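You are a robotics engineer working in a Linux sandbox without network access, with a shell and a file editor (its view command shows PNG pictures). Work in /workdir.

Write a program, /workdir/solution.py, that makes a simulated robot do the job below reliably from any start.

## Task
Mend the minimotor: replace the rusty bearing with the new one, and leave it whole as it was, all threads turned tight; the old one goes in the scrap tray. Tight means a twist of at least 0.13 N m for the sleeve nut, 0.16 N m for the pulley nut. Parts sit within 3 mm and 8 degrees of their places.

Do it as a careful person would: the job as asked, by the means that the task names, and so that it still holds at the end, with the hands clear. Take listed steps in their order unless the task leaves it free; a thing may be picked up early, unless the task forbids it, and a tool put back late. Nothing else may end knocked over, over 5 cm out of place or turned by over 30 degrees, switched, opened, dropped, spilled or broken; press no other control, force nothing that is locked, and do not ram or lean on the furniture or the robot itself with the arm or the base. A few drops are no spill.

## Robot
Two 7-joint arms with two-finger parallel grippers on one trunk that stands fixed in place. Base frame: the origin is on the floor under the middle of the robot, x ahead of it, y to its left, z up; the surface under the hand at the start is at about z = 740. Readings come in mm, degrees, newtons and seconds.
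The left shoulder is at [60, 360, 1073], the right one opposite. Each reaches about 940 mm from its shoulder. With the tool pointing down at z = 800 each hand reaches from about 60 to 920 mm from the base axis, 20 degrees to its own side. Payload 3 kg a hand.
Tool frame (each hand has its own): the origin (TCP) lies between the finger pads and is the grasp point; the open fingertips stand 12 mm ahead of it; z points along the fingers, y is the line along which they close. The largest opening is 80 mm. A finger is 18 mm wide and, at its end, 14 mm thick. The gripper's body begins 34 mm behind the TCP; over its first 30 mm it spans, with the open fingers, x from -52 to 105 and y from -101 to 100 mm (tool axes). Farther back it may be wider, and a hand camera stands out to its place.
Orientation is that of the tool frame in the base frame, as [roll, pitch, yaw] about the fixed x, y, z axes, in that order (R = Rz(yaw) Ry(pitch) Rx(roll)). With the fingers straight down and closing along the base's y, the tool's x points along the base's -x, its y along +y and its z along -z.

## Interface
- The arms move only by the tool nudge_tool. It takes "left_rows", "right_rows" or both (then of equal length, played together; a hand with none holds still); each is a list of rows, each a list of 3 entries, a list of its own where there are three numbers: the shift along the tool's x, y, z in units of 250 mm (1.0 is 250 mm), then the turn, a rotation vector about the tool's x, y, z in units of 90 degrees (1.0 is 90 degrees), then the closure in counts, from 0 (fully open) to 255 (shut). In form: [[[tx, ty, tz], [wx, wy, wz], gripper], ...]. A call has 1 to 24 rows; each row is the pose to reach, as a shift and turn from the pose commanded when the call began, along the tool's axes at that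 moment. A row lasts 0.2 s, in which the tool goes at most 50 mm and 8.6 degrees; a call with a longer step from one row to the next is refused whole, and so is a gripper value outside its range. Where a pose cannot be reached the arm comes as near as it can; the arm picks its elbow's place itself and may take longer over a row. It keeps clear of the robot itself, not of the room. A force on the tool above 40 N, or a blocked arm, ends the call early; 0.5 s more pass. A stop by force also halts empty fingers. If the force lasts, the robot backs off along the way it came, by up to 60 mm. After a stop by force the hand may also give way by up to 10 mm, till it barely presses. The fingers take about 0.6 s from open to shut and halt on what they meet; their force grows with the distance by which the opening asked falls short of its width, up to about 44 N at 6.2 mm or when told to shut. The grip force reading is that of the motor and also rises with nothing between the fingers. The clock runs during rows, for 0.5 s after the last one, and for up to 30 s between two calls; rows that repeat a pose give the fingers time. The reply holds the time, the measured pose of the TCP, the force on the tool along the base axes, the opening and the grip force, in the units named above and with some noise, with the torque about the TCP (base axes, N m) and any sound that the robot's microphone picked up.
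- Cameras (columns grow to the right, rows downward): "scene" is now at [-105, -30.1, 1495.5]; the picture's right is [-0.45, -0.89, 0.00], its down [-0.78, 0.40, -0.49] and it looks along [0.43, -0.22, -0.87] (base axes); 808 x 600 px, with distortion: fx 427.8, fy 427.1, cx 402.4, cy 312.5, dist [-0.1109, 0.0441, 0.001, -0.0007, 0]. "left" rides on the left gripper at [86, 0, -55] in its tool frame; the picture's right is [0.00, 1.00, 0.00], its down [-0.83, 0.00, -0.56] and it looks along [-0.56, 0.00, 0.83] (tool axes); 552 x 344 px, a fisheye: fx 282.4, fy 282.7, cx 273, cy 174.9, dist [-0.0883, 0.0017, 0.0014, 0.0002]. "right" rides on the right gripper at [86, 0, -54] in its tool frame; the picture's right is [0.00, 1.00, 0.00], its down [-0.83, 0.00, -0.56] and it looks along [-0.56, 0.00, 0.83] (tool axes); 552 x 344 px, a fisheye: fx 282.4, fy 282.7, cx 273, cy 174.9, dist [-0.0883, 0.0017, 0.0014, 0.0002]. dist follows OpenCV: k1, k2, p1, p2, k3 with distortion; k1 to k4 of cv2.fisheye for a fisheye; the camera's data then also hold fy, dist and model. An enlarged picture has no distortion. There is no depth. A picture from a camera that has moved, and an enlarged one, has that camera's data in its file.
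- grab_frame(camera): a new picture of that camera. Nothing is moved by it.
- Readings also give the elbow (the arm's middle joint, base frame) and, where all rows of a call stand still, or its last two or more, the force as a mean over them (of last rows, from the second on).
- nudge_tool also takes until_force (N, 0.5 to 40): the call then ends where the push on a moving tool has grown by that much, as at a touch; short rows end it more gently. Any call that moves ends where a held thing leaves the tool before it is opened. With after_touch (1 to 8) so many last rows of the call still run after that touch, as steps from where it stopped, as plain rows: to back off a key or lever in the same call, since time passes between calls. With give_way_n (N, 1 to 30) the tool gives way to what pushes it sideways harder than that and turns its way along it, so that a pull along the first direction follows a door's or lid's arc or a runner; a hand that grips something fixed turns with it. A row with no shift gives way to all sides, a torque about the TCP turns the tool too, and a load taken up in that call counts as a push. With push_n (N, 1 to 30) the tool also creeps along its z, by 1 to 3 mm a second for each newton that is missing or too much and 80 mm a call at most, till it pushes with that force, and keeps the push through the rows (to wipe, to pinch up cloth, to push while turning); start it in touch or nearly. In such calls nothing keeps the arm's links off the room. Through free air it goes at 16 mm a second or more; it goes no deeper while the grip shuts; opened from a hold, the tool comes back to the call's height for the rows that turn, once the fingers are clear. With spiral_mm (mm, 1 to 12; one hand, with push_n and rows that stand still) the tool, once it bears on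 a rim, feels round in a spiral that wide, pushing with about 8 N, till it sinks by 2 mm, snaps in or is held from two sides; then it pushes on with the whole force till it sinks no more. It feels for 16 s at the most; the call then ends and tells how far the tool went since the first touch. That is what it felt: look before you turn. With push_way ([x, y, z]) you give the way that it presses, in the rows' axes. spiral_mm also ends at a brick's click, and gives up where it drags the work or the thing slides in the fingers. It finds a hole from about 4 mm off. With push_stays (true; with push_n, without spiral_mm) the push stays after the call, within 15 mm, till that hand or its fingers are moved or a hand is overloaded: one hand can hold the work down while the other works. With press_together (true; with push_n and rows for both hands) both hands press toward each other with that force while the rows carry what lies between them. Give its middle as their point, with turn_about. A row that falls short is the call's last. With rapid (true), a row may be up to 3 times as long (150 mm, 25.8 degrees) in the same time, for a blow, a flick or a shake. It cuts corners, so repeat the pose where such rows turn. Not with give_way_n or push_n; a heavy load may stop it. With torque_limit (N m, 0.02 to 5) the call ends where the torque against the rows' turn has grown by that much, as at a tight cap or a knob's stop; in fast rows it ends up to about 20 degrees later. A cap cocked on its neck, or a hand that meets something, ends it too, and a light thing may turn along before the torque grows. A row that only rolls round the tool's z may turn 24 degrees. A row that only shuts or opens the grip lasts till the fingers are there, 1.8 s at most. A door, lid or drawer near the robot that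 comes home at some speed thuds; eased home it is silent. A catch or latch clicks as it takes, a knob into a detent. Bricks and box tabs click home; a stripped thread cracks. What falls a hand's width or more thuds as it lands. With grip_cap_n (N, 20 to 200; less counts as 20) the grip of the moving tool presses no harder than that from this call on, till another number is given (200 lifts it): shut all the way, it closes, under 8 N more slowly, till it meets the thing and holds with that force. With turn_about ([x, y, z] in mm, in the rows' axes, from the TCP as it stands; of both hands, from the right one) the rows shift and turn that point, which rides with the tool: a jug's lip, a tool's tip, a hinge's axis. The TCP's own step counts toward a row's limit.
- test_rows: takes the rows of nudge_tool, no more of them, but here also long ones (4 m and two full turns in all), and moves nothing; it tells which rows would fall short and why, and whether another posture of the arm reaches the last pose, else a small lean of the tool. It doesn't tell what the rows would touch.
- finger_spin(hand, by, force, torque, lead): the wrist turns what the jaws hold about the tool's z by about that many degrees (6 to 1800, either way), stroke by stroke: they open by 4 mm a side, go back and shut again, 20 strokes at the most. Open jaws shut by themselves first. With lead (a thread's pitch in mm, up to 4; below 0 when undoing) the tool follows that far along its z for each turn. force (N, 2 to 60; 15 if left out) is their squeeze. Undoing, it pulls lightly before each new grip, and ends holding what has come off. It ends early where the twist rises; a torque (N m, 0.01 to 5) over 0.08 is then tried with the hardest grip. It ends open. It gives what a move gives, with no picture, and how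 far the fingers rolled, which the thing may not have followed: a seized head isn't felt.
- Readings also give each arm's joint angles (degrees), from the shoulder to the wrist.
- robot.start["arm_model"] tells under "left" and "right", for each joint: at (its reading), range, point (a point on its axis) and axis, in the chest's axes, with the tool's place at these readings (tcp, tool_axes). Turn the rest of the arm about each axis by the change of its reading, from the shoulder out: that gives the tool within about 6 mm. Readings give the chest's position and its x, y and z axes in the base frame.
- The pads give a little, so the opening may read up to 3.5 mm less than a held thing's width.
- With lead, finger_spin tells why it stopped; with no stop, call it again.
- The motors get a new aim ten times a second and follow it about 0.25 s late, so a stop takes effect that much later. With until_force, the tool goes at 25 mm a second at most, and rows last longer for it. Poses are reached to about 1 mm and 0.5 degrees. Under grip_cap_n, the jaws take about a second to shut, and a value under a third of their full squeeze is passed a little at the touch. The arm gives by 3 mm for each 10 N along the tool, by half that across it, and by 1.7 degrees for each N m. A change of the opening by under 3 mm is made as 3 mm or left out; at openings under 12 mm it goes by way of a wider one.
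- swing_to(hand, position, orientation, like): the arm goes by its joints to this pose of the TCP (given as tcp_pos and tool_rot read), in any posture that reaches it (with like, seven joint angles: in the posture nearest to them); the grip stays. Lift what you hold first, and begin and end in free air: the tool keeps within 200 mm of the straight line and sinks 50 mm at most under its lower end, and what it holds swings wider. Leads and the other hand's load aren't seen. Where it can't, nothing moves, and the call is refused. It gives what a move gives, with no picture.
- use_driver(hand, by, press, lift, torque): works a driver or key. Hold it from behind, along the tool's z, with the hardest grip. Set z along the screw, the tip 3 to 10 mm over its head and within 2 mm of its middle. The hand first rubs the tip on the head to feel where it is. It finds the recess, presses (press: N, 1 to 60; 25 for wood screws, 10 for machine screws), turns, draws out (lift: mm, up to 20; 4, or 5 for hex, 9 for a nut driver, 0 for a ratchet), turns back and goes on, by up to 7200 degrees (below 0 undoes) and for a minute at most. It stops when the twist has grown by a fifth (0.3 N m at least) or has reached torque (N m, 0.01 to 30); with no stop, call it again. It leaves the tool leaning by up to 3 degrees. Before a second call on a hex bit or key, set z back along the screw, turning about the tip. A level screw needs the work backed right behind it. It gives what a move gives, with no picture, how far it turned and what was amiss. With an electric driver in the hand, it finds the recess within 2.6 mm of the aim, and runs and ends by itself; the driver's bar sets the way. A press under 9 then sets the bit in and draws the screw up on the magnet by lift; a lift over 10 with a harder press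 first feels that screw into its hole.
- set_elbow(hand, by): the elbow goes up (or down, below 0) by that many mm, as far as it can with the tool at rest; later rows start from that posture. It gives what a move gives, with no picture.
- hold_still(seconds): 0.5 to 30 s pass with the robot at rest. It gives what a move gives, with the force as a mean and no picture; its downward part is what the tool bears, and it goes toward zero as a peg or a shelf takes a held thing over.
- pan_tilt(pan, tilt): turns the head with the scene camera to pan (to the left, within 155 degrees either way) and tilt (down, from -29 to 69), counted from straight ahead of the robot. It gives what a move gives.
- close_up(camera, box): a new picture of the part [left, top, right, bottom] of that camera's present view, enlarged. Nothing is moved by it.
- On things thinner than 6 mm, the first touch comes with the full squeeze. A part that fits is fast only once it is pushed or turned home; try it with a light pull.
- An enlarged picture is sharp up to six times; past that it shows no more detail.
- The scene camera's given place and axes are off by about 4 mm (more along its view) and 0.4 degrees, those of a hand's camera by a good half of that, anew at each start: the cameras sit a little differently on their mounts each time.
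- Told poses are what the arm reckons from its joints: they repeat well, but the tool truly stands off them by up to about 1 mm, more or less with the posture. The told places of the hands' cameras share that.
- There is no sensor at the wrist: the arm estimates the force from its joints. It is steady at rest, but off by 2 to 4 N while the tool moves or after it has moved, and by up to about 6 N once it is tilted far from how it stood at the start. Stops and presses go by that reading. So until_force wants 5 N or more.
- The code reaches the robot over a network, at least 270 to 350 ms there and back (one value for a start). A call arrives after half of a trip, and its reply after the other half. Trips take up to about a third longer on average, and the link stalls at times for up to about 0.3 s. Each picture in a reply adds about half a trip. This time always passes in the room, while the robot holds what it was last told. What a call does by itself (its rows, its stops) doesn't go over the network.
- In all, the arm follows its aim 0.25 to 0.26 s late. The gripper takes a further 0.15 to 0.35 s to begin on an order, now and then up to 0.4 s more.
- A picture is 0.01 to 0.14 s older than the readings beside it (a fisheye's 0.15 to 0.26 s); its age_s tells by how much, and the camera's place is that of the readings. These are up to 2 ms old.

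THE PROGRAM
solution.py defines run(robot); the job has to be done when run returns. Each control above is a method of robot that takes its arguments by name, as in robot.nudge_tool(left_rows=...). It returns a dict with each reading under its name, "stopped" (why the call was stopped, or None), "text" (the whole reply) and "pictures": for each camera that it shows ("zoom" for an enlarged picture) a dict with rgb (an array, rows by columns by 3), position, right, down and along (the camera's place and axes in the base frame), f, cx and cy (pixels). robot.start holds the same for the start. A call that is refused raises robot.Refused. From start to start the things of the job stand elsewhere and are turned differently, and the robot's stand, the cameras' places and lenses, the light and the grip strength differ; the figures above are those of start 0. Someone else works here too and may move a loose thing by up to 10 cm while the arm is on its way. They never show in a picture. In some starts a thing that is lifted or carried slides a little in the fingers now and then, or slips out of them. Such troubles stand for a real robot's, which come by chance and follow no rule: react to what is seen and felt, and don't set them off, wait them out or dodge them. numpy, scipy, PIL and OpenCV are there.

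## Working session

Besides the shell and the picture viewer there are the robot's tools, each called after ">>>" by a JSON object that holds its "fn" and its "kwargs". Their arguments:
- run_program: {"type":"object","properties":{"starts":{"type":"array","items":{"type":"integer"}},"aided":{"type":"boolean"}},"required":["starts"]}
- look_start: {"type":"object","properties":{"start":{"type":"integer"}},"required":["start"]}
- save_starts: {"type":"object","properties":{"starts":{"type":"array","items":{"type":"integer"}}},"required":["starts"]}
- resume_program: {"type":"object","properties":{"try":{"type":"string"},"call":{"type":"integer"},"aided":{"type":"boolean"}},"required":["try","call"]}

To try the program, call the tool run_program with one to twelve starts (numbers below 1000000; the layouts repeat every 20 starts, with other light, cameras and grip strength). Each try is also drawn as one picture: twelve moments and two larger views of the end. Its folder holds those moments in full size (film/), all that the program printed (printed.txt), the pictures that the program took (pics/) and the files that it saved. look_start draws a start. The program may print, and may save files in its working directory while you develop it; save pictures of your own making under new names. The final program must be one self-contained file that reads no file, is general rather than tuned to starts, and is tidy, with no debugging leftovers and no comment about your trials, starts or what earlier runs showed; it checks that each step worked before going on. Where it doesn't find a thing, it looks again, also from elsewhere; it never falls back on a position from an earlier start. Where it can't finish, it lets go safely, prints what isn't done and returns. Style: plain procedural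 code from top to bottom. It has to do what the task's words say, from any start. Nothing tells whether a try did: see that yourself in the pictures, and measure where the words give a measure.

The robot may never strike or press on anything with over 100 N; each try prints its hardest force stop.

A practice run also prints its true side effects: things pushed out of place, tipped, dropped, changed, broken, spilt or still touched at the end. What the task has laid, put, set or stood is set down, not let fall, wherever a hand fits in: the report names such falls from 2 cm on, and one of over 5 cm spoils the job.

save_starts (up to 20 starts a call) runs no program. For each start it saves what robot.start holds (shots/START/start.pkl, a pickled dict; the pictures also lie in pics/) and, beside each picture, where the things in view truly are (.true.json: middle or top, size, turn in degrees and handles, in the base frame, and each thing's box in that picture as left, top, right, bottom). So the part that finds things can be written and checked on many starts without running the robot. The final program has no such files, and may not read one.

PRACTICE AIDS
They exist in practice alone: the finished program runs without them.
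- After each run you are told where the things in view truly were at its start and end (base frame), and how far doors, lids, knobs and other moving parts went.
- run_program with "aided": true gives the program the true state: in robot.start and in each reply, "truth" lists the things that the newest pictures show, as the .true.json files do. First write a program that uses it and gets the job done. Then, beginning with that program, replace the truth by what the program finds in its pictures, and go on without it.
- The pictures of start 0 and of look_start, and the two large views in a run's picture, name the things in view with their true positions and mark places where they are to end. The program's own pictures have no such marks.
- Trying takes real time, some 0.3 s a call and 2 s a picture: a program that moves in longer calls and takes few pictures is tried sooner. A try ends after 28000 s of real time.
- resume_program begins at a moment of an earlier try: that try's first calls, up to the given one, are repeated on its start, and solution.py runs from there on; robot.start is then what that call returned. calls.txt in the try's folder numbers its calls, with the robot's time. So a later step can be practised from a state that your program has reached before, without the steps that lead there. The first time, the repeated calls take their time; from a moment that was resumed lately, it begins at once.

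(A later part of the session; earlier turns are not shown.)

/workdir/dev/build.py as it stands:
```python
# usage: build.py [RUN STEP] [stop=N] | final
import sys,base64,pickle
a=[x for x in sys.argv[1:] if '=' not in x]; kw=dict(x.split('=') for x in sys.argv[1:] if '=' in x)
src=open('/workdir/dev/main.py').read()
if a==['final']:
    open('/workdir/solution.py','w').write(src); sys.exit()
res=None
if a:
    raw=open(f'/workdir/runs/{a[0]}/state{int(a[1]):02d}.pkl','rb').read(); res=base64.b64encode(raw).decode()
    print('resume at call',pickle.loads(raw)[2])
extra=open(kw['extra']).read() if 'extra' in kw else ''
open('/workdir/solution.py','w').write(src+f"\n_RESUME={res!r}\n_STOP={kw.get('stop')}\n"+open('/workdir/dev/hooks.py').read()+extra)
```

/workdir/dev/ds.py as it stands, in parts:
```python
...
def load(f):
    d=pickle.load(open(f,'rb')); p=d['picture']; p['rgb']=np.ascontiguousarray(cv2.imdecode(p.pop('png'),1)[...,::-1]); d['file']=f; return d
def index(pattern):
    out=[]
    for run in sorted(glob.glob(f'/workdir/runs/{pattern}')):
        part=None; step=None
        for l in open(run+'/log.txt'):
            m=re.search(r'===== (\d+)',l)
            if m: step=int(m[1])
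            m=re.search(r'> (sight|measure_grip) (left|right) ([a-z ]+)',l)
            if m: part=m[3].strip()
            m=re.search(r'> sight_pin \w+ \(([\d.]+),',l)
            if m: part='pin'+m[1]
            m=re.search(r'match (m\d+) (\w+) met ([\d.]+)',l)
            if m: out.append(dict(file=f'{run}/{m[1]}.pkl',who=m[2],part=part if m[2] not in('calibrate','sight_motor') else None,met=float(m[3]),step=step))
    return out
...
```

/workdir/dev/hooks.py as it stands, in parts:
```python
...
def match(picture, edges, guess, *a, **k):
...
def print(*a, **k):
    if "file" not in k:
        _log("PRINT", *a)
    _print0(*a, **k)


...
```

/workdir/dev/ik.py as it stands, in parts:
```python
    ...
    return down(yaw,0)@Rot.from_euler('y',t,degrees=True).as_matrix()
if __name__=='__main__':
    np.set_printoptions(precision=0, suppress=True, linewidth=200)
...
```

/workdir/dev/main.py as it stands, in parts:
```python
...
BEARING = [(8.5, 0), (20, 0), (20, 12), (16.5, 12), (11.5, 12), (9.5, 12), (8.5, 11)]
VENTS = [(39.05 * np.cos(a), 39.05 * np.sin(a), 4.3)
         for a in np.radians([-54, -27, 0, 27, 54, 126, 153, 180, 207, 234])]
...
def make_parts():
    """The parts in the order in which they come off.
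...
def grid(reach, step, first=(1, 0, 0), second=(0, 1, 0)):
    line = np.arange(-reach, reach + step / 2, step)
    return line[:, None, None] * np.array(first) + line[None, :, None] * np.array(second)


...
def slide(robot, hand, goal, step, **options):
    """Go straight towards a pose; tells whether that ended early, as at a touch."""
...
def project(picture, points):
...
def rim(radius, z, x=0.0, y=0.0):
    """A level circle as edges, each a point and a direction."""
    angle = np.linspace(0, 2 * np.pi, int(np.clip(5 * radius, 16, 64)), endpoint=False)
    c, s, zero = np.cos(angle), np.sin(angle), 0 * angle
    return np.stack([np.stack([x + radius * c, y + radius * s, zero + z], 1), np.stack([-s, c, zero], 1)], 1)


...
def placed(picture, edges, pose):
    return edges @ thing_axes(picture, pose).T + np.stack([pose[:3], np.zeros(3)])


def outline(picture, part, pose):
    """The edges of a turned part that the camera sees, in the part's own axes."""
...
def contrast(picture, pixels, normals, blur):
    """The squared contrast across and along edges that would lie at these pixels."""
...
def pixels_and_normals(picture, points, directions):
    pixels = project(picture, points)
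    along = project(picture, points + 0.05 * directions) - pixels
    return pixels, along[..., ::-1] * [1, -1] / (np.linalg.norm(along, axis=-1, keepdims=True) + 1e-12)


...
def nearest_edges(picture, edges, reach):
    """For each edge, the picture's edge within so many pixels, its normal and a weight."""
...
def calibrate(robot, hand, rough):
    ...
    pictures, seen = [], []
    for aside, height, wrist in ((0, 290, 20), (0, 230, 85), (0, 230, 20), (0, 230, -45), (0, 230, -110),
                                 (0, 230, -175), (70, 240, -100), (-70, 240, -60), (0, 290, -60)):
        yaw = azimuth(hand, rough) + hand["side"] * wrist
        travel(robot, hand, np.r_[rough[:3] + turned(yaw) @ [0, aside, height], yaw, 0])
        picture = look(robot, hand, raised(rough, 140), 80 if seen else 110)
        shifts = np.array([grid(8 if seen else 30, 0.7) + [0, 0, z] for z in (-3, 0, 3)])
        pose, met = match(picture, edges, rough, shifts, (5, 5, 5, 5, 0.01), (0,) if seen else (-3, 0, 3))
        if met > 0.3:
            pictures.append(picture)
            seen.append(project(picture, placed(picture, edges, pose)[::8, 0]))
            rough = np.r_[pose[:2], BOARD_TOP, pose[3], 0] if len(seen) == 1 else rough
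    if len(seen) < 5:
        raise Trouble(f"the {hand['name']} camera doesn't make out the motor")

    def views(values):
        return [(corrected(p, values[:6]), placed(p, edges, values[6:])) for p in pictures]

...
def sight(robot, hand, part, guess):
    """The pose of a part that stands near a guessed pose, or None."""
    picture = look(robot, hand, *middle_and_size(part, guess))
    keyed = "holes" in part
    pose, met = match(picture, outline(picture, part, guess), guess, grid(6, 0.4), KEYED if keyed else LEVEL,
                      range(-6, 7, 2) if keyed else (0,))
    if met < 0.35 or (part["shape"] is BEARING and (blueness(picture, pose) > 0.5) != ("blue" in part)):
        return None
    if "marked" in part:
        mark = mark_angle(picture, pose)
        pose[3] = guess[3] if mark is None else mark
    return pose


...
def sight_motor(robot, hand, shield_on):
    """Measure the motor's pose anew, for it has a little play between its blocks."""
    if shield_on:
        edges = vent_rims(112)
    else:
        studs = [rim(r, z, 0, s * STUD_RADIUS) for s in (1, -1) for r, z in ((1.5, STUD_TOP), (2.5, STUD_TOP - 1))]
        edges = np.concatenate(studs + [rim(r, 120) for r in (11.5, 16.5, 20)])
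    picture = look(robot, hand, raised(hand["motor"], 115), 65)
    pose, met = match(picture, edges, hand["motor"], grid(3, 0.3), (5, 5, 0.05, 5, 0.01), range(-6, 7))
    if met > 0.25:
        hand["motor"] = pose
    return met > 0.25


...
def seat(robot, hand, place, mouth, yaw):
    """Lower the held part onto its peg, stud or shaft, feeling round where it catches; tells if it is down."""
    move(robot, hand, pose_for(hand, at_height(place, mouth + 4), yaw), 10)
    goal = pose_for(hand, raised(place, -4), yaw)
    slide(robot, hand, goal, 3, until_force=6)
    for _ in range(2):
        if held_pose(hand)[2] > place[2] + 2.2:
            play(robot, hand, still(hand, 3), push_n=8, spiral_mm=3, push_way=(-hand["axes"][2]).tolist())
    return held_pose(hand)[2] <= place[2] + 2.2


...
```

View /workdir/view/a.png

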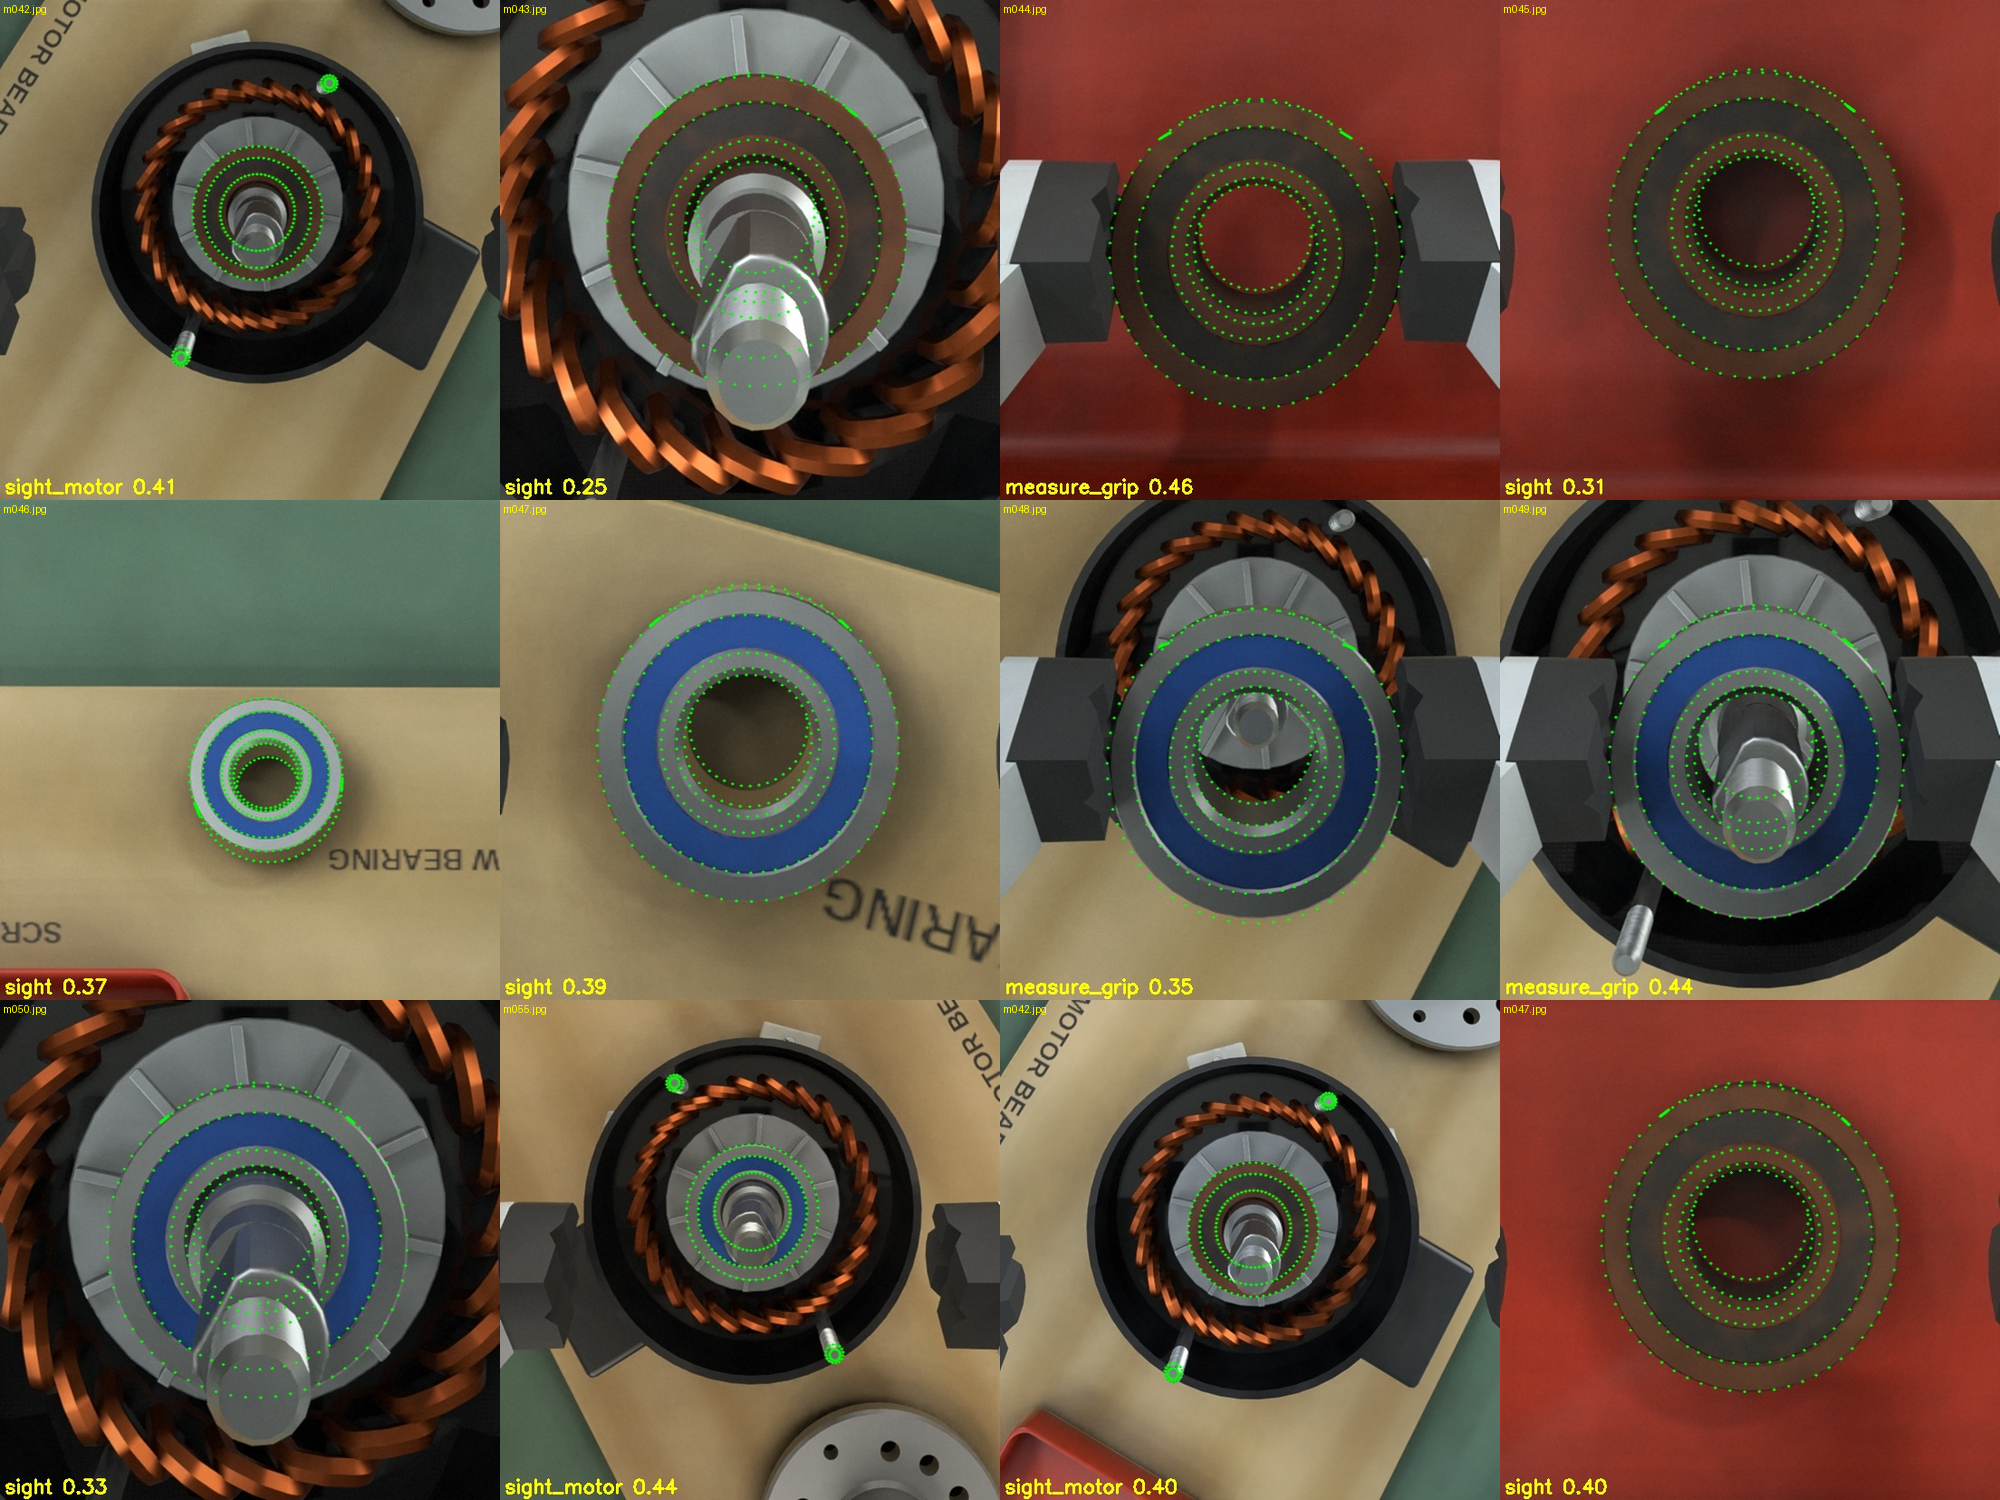

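```bash
cd /workdir; sed -i '1s/.*/import sys; sys.path.insert(0,"\/workdir\/dev")\nfrom ds import */' /tmp/h.py; python3 -c "import matplotlib; print(matplotlib.__version__)"; python3 /tmp/h.py 2>&1 | sed 's/np.float64//g'
```

```text
Traceback (most recent call last):
  File "/tmp/h.py", line 3, in <module>
    import matplotlib; matplotlib.use('Agg'); import matplotlib.pyplot as plt
    ^^^^^^^^^^^^^^^^^
ModuleNotFoundError: No module named 'matplotlib'Traceback (most recent call last):
  File "<string>", line 1, in <module>
    import matplotlib; print(matplotlib.__version__)
    ^^^^^^^^^^^^^^^^^
ModuleNotFoundError: No module named 'matplotlib'
```

```bash
cd /workdir; cat > /tmp/h.py <<'E'
import sys; sys.path.insert(0,"/workdir/dev")
from ds import *
from scipy.ndimage import maximum_filter
I=index(sys.argv[1])
P=M.make_parts(); tiles=[]
for name in ['pulley nut','pulley','collar','left sleeve nut','end shield','new bearing']:
    sh=np.array(P[name]['shape']); R,H=sh.max(0)
    st_=0.1 if R<30 else 0.2
    rs=np.arange(1.5,R+2,st_); zs=np.arange(-1.5,H+2,st_)
    S=np.zeros((len(zs),len(rs))); n=0
    for e in I:
        if e['part'] and P.get(e['part'],{}).get('shape') is P[name]['shape'] and e['who']=='sight' and e['met']>0.25 and n<14:
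            d=load(e['file']); p=d['picture']; pose=d['pose']
            pose,met=M.match(p,M.outline(p,P[name],pose),pose,M.grid(1,0.3),(5,5,0.1,3 if 'holes' in P[name] else .01,.01))
            ang=np.linspace(0,2*np.pi,48,endpoint=False)
            for i,z in enumerate(zs):
                pts=np.stack([rs[:,None]*np.cos(ang),rs[:,None]*np.sin(ang),z+0*rs[:,None]*ang],-1)+pose[:3]
                dirs=np.stack([-np.sin(ang),np.cos(ang),0*ang],-1)
                px,nm=M.pixels_and_normals(p,pts,dirs)
                ac,al=M.contrast(p,px,nm,1.0); st=np.sqrt(ac+al+1e-12)
                S[i]+=((ac-3*al).clip(0)/st/(st+0.04)).mean(1)
            n+=1
    S/=n
    k=min(640/S.shape[0],640/S.shape[1])
    im=cv2.applyColorMap(cv2.resize((255*(S/S.max())**0.8).astype(np.uint8),None,fx=k,fy=k),cv2.COLORMAP_MAGMA)
    for r,z in sh: cv2.drawMarker(im,(int(((r-rs[0])/st_+.5)*k),int(((z-zs[0])/st_+.5)*k)),(255,255,0),cv2.MARKER_CROSS,8)
    t=np.zeros((650,650,3),np.uint8); t[:im.shape[0],:im.shape[1]]=im[::-1]; tiles.append(t)
    pk=np.argwhere((maximum_filter(S,5)==S)&(S>0.1))
    print(name,n,[(round(rs[j],1),round(zs[i],1),round(S[i,j],2)) for i,j in sorted(pk,key=lambda t:-S[tuple(t)])[:12]])
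cv2.imwrite('/workdir/view/a.png',np.vstack([np.hstack(tiles[:3]),np.hstack(tiles[3:])]))
E
python3 /tmp/h.py '022_*' 2>&1 | sed 's/np.float64//g; s/(\([-0-9.]*\))/\1/g'
```

```text
pulley nut 8 [(4.4, 14.1, 0.78), (13.8, 14.5, 0.76), (4.7, 14.5, 0.75), (2.9, 12.3, 0.46), (14.0, 3.7, 0.3), (9.4, 8.9, 0.24), (2.6, 16.0, 0.23), (12.8, 1.7, 0.23), (13.5, -0.5, 0.23), (14.0, 0.5, 0.21), (14.1, -1.0, 0.21), (1.7, 11.1, 0.18)]
pulley 8 [(28.0, 14.1, 0.63), (27.6, 14.7, 0.6), (6.7, 23.4, 0.59), (28.4, 13.5, 0.55), (14.1, 23.3, 0.43), (13.5, 23.6, 0.37), (28.2, 0.5, 0.35), (28.2, 1.7, 0.31), (15.6, 25.6, 0.29), (2.5, 12.4, 0.27), (2.5, 9.2, 0.27), (2.6, 8.2, 0.26)]
collar 8 [(12.0, 12.1, 0.53), (7.5, 12.3, 0.52), (6.7, 11.4, 0.47), (12.0, 0.0, 0.31), (4.4, 8.6, 0.3), (5.0, 8.9, 0.29), (6.7, 13.1, 0.27), (4.1, 9.4, 0.25), (9.5, 8.3, 0.23), (10.3, 9.3, 0.21), (7.7, 6.0, 0.17), (7.2, 5.4, 0.17)]
left sleeve nut 14 [(2.8, 31.6, 0.88), (3.2, 32.1, 0.58), (9.7, 32.0, 0.43), (5.9, 0.1, 0.23), (9.9, 20.1, 0.2), (6.4, 27.8, 0.16), (10.1, 23.9, 0.15), (9.0, 18.6, 0.14), (3.7, 24.5, 0.13), (10.1, 30.1, 0.1)]
end shield 8 [(9.3, 31.7, 0.7), (8.7, 25.7, 0.67), (54.7, 13.5, 0.44), (7.9, 18.7, 0.34), (7.7, 17.7, 0.34), (6.9, 14.3, 0.29), (24.1, 33.9, 0.28), (26.5, 25.1, 0.28), (24.9, 31.5, 0.27), (23.9, 31.9, 0.27), (25.1, 30.9, 0.27), (6.7, 10.7, 0.27)]
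new bearing 14 [(16.6, 11.7, 0.69), (12.2, 11.9, 0.65), (8.6, 11.7, 0.56), (9.7, 12.8, 0.53), (8.6, 2.3, 0.52), (19.9, 12.0, 0.52), (19.7, 12.6, 0.51), (9.3, 8.8, 0.46), (8.3, 7.7, 0.45), (8.2, 5.4, 0.44), (8.2, 6.1, 0.44), (20.0, 0.3, 0.3)]
```

View /workdir/view/a.png

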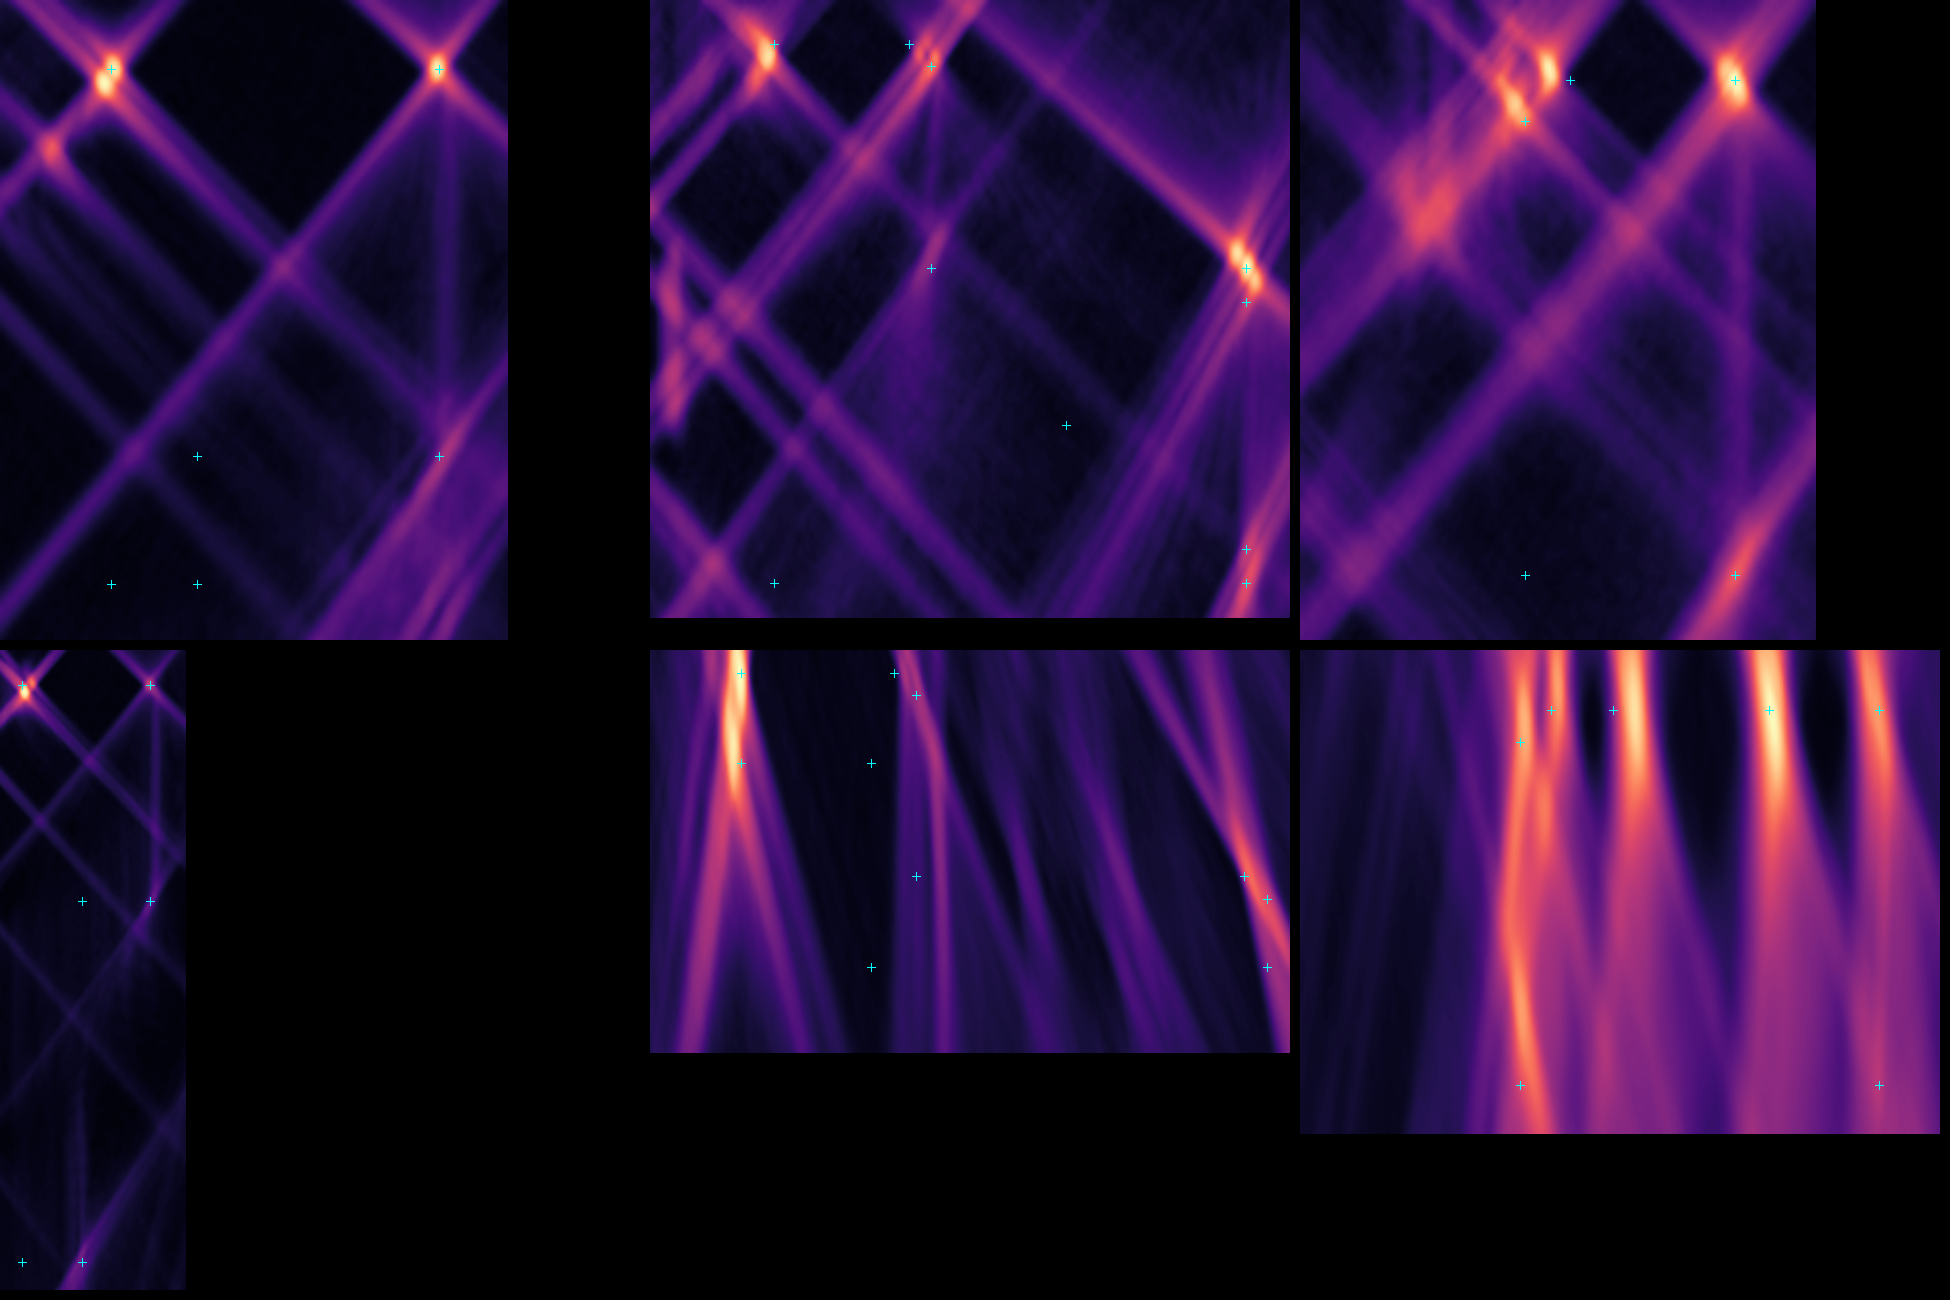

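```bash
cd /workdir; cat > dev/prof.py <<'E'
import sys; sys.path.insert(0,"/workdir/dev")
from ds import *
def structure(p,shape,pose):
    # visible (vertex, angle) samples
    part=dict(shape=shape); E=M.outline(p,part,pose); sh=np.array(shape,float); out=[]
    for pt,d in E:
        r=np.hypot(*pt[:2]); a=np.arctan2(pt[1],pt[0])
        if d[2]==0:
            k=np.argmin(np.hypot(sh[:,0]-r,sh[:,1]-pt[2])); out.append((k,k,0,a,0))
        else:
            k=[i for i in range(len(sh)-1) if abs(sh[i,0]-r)<1e-6 and abs(sh[i+1,0]-r)<1e-6 and sh[i,1]<=pt[2]<=sh[i+1,1]][0]
            out.append((k,k+1,(pt[2]-sh[k,1])/(sh[k+1,1]-sh[k,1]),a,1))
    return np.array(out)
def edges_of(S,sh,extra):
    k0,k1=S[:,0].astype(int),S[:,1].astype(int); f=S[:,2:3]; rz=sh[k0]*(1-f)+sh[k1]*f; a=S[:,3]; v=S[:,4]
    E=np.stack([np.stack([rz[:,0]*np.cos(a),rz[:,0]*np.sin(a),rz[:,1]],1),np.stack([-np.sin(a)*(1-v),np.cos(a)*(1-v),v],1)],1)
    return np.concatenate([E,extra])
def fit(items,shape,holes=(),fixz=()):
    sh0=np.array(shape,float); sh=sh0.copy(); n=sh.size
    extra=np.concatenate([M.rim(r,14,x,y) for x,y,r in holes]+[np.zeros((0,2,3))])
    V=[]
    for e in items:
        d=load(e['file']); p=d['picture']; held=e['who']=='measure_grip'
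        spread=np.array([5,5,0.4 if held else 0.15,3 if holes else .01,0.4 if held else 0.01])
        pose,met=M.match(p,M.outline(p,dict(shape=shape,holes=holes),d['guess']),d['guess'],M.grid(3,0.3),spread,(-2,-1,0,1,2) if holes else (0,))
        V.append(dict(p=p,pose=pose,guess=d['guess'],spread=spread,S=structure(p,shape,pose),f=e['file']))
    N=n+5*len(V)
    for reach in (6,4,4,3,3,3,3):
        A=np.zeros((N,N)); b=np.zeros(N); hit=np.zeros((len(sh),2))
        for i,v in enumerate(V):
            p=v['p']; f=lambda s,q: M.project(p,M.placed(p,edges_of(v['S'],s,extra),q)[:,0])
            px,nm,w=M.nearest_edges(p,M.placed(p,edges_of(v['S'],sh,extra),v['pose']),reach)
            res=lambda s,q:((f(s,q)-px)*nm).sum(1); r0=res(sh,v['pose'])
            J=np.array([(res(sh+0.01*e.reshape(sh.shape),v['pose'])-r0)/0.01 for e in np.eye(n)]+[(res(sh,v['pose']+0.01*e)-r0)/0.01 for e in np.eye(5)]).T
            t=w/(1+(r0/max(reach/3,1))**2)/4; idx=np.r_[np.arange(n),n+5*i+np.arange(5)]
            A[np.ix_(idx,idx)]+=J.T@(J*t[:,None]); b[idx]+=J.T@(t*r0)
            k=idx[n:]; A[k,k]+=v['spread']**-2; b[k]+=(v['pose']-v['guess'])/v['spread']**2
            ok=(abs(r0)<0.8)&(w>0); v['met']=ok.mean()
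            for s,o in zip(v['S'],ok):
                if not s[4]: hit[int(s[0])]+=(o,1)
        sp=np.full(sh.shape,0.15); sp[list(fixz),1]=0.001; k=np.arange(n); A[k,k]+=sp.ravel()**-2; b[k]+=((sh-sh0)/sp**2).ravel()
        for j in range(len(sh)-1):
            for c in (0,1):
                if sh0[j,c]==sh0[j+1,c]:
                    g=np.zeros(N); g[2*j+c]=1; g[2*j+2+c]=-1; A+=1e6*np.outer(g,g); b+=1e6*g*(sh[j,c]-sh[j+1,c])
        dx=-np.linalg.solve(A,b); sh+=dx[:n].reshape(sh.shape)
        for i,v in enumerate(V): v['pose']=v['pose']+dx[n+5*i:n+5*i+5]
    for s0,s,h in zip(sh0,sh,hit): print('  ',s0,'->',s,'hit %.2f of %d'%(h[0]/max(h[1],1),h[1]))
    print('  met',np.array([v['met'] for v in V])); print('  dz',np.array([v['pose'][2]-v['guess'][2] for v in V])); print('  tip',np.array([v['pose'][4]-v['guess'][4] for v in V]))
    return V,sh
if __name__=='__main__':
    I=index(sys.argv[1])
    G={'pulley nut':[(4.35,0),(7,0),(7,3.6),(13.85,3.6),(13.85,14.5),(4.7,14.5),(4.35,14.1)],
    'pulley':[(6.6,0),(28,0),(28,1.5),(20,7),(28,12.5),(28,14),(14,14),(14,23.3),(13.3,24),(7.2,24),(6.6,23.4)],
    'collar':[(6.6,0),(12,0),(12,11.6),(11.6,12),(7.5,12),(6.6,11.1)],
    'sleeve':[(2.8,0),(5.9,0),(5.9,20),(9.8,20),(9.8,32),(3.2,32),(2.8,31.6)],
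    'shield':[(8.7,26),(21,26),(21,6),(56,6),(56,12.5),(54.7,14),(25.5,14),(25.5,30.5),(24,32),(9.3,32),(8.7,31.4)],
    'bearing':[(8.6,1),(9.7,0),(20,0),(20,11.5),(19.5,12),(16.6,12),(12.2,12),(9.7,12),(8.6,11)]}
    for name,shape in G.items():
        if len(sys.argv)>2 and name not in sys.argv[2:]: continue
        items=[e for e in I if e['part'] and e['part'].endswith(name if name!='sleeve' else 'sleeve nut') and e['met']>0.2][:24]
        print(name,len(items)); fit(items,shape,M.VENTS+M.STUD_HOLES if name=='shield' else (),[0])
E
python3 dev/prof.py '022_*'
```

```text
pulley nut 12
   [4.35 0.  ] -> [4.35 0.  ] hit 0.00 of 0
   [7. 0.] -> [7. 0.] hit 0.00 of 0
   [7.  3.6] -> [7.   3.49] hit 0.00 of 0
   [13.85  3.6 ] -> [13.77  3.49] hit 0.76 of 376
   [13.85 14.5 ] -> [13.77 14.55] hit 0.89 of 768
   [ 4.7 14.5] -> [ 4.61 14.55] hit 0.81 of 276
   [ 4.35 14.1 ] -> [ 4.34 14.2 ] hit 0.74 of 252
  met [0.83 0.79 0.78 0.82 0.75 0.91 0.83 0.8  0.7  0.72 0.63 0.78]
  dz [ 0.13 -0.26 -0.18  0.04 -0.28 -0.12  0.09 -0.07 -0.22  0.16  0.12  0.16]
  tip [-0.    0.1   0.    0.   -0.04  0.   -0.   -0.02  0.   -0.   -0.1  -0.  ]
pulley 12
   [6.6 0. ] -> [6.6 0. ] hit 0.00 of 0
   [28.  0.] -> [28.11  0.  ] hit 0.93 of 324
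   [28.   1.5] -> [28.11  1.46] hit 0.70 of 351
   [20.  7.] -> [20.  7.] hit 0.00 of 0
   [28.  12.5] -> [28.12 12.62] hit 0.80 of 323
   [28. 14.] -> [28.12 14.17] hit 0.75 of 738
   [14. 14.] -> [13.95 14.17] hit 0.32 of 369
   [14.  23.3] -> [13.95 23.05] hit 0.48 of 711
   [13.3 24. ] -> [13.54 23.76] hit 0.63 of 768
   [ 7.2 24. ] -> [ 6.62 23.76] hit 0.65 of 432
   [ 6.6 23.4] -> [ 6.62 23.72] hit 0.63 of 391
  met [0.6  0.64 0.69 0.62 0.64 0.7  0.61 0.65 0.68 0.55 0.56 0.67]
  dz [ 0.12  0.56 -0.14  0.1   0.42 -0.04 -0.05  0.61 -0.06 -0.05  0.46 -0.01]
  tip [-0.   -0.2   0.   -0.   -0.17 -0.   -0.   -0.23 -0.    0.    0.12  0.  ]
collar 13
   [6.6 0. ] -> [6.59 0.  ] hit 0.04 of 72
   [12.  0.] -> [12.08  0.  ] hit 0.69 of 377
   [12.  11.6] -> [12.08 11.64] hit 0.63 of 780
   [11.6 12. ] -> [11.78 11.98] hit 0.57 of 754
   [ 7.5 12. ] -> [ 7.49 11.98] hit 0.73 of 481
   [ 6.6 11.1] -> [ 6.67 11.11] hit 0.58 of 407
  met [0.62 0.38 0.37 0.6  0.6  0.68 0.65 0.58 0.76 0.67 0.58 0.67 0.67]
  dz [ 0.09  0.26  0.18 -0.2   0.09  0.37 -0.14  0.08  0.1  -0.08  0.06  0.64  0.02]
  tip [-0.   -0.08 -0.03  0.   -0.   -0.35  0.   -0.   -0.51  0.   -0.   -0.47  0.  ]
sleeve 24
   [2.8 0. ] -> [2.8 0. ] hit 0.00 of 0
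   [5.9 0. ] -> [5.91 0.  ] hit 0.65 of 360
   [ 5.9 20. ] -> [ 5.91 19.84] hit 0.00 of 0
   [ 9.8 20. ] -> [ 9.79 19.84] hit 0.61 of 576
   [ 9.8 32. ] -> [ 9.79 31.95] hit 0.65 of 1176
   [ 3.2 32. ] -> [ 3.15 31.95] hit 0.52 of 384
   [ 2.8 31.6] -> [ 2.81 31.58] hit 0.88 of 384
  met [0.45 0.75 0.66 0.6  0.68 0.63 0.45 0.76 0.78 0.68 0.63 0.31 0.31 0.62 0.55 0.76 0.62 0.6  0.34 0.3  0.65 0.41 0.69 0.59]
  dz [ 0.05 -0.55 -0.03  0.02 -0.28 -0.    0.05 -0.34 -0.17  0.01  0.    0.1   0.1  -0.05  0.02 -0.03 -0.06 -0.05 -0.07 -0.08 -0.03  0.05 -0.12  0.09]
  tip [ 0.   -0.06 -0.    0.    0.07  0.    0.    0.05  0.04 -0.    0.   -0.19 -0.18 -0.    0.    0.08 -0.    0.   -0.05 -0.03 -0.    0.    0.07  0.  ]
shield 12
   [ 8.7 26. ] -> [ 8.61 26.  ] hit 0.32 of 309
   [21. 26.] -> [21. 26.] hit 0.00 of 0
   [21.  6.] -> [21.  6.] hit 0.00 of 0
   [56.  6.] -> [55.41  6.  ] hit 0.00 of 0
   [56.  12.5] -> [55.41 12.24] hit 0.34 of 768
   [54.7 14. ] -> [54.6  13.95] hit 0.61 of 768
   [25.5 14. ] -> [25.15 13.95] hit 0.36 of 98
   [25.5 30.5] -> [25.15 30.35] hit 0.41 of 768
   [24. 32.] -> [24.09 32.05] hit 0.45 of 768
   [ 9.3 32. ] -> [ 9.25 32.05] hit 0.76 of 552
   [ 8.7 31.4] -> [ 9.24 31.69] hit 0.74 of 516
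  met [0.61 0.64 0.75 0.55 0.61 0.7  0.55 0.62 0.73 0.43 0.57 0.53]
  dz [ 0.06  0.2   0.03 -0.13 -0.09 -0.17 -0.1  -0.66 -0.21 -0.04 -0.24 -0.16]
  tip [-0.    0.15  0.   -0.    0.17  0.   -0.   -0.1   0.   -0.    0.3   0.  ]
bearing 24
   [8.6 1. ] -> [8.78 1.  ] hit 0.69 of 600
   [9.7 0. ] -> [9.7  0.02] hit 0.00 of 0
   [20.  0.] -> [19.97  0.02] hit 0.67 of 379
   [20.  11.5] -> [19.97 11.92] hit 0.50 of 1536
   [19.5 12. ] -> [19.95 11.92] hit 0.49 of 1536
   [16.6 12. ] -> [16.6  11.92] hit 0.63 of 1536
   [12.2 12. ] -> [12.17 11.92] hit 0.62 of 1464
   [ 9.7 12. ] -> [ 9.7  11.92] hit 0.57 of 1152
   [ 8.6 11. ] -> [ 8.69 11.39] hit 0.69 of 1032
  met [0.49 0.63 0.62 0.64 0.66 0.59 0.54 0.43 0.45 0.57 0.5  0.44 0.48 0.64 0.53 0.72 0.67 0.71 0.69 0.67 0.63 0.72 0.7  0.51]
  dz [ 0.26  0.32  0.08 -0.11  0.06  0.14  0.45  0.06  0.07  0.2   0.59  0.07  0.26  0.08 -0.04 -0.1   0.09 -0.09 -0.02 -0.11  0.05 -0.09 -0.01  0.52]
  tip [-0.   -0.22 -0.   -0.   -0.   -0.18 -0.29  0.    0.   -0.26 -0.36  0.   -0.   -0.22  0.   -0.   -0.    0.   -0.    0.   -0.    0.   -0.   -0.38]
```

```bash
cd /workdir; python3 - <<'E'
import re
s=open('dev/main.py').read()
a=s.index('NUT = ['); b=s.index('VENTS = [')
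s=s[:a]+'''NUT = [(4.3, 0), (7, 0), (7, 3.5), (13.8, 3.5), (13.8, 14.5), (4.6, 14.5), (4.3, 14.2)]
PULLEY = [(6.6, 0), (28.1, 0), (28.1, 1.4), (20, 7), (28.1, 12.6), (28.1, 14.1), (14, 14.1), (14, 23.1),
          (13.5, 23.8), (6.6, 23.8)]
COLLAR = [(6.6, 0), (12.1, 0), (12.1, 11.6), (11.8, 12), (7.5, 12), (6.6, 11.1)]
SLEEVE = [(2.8, 0), (5.9, 0), (5.9, 19.9), (9.8, 19.9), (9.8, 32), (3.15, 32), (2.8, 31.6)]
SHIELD = [(9.2, 27), (21, 27), (21, 0), (25, 0), (25, 6), (55.4, 6), (55.4, 12.2), (54.6, 14), (25.1, 14),
          (25.1, 30.4), (24.1, 32), (9.2, 32)]
BEARING = [(8.75, 1), (9.7, 0), (20, 0), (20, 12), (16.6, 12), (12.2, 12), (9.7, 12), (8.7, 11.4)]
'''+s[b:]
s=s.replace("slide(robot, hand, goal, 3, until_force=6)","slide(robot, hand, goal, 2, until_force=6)")
s=s.replace("for r in (11.5, 16.5, 20)","for r in (12.2, 16.6, 20)")
s=s.replace("if met < 0.35 or","if met < 0.25 or").replace("        if met > 0.3:\n            mark","        if met > 0.28:\n            mark")
open('dev/main.py','w').write(s)
E
python3 dev/build.py
```

```text
(no output)
```

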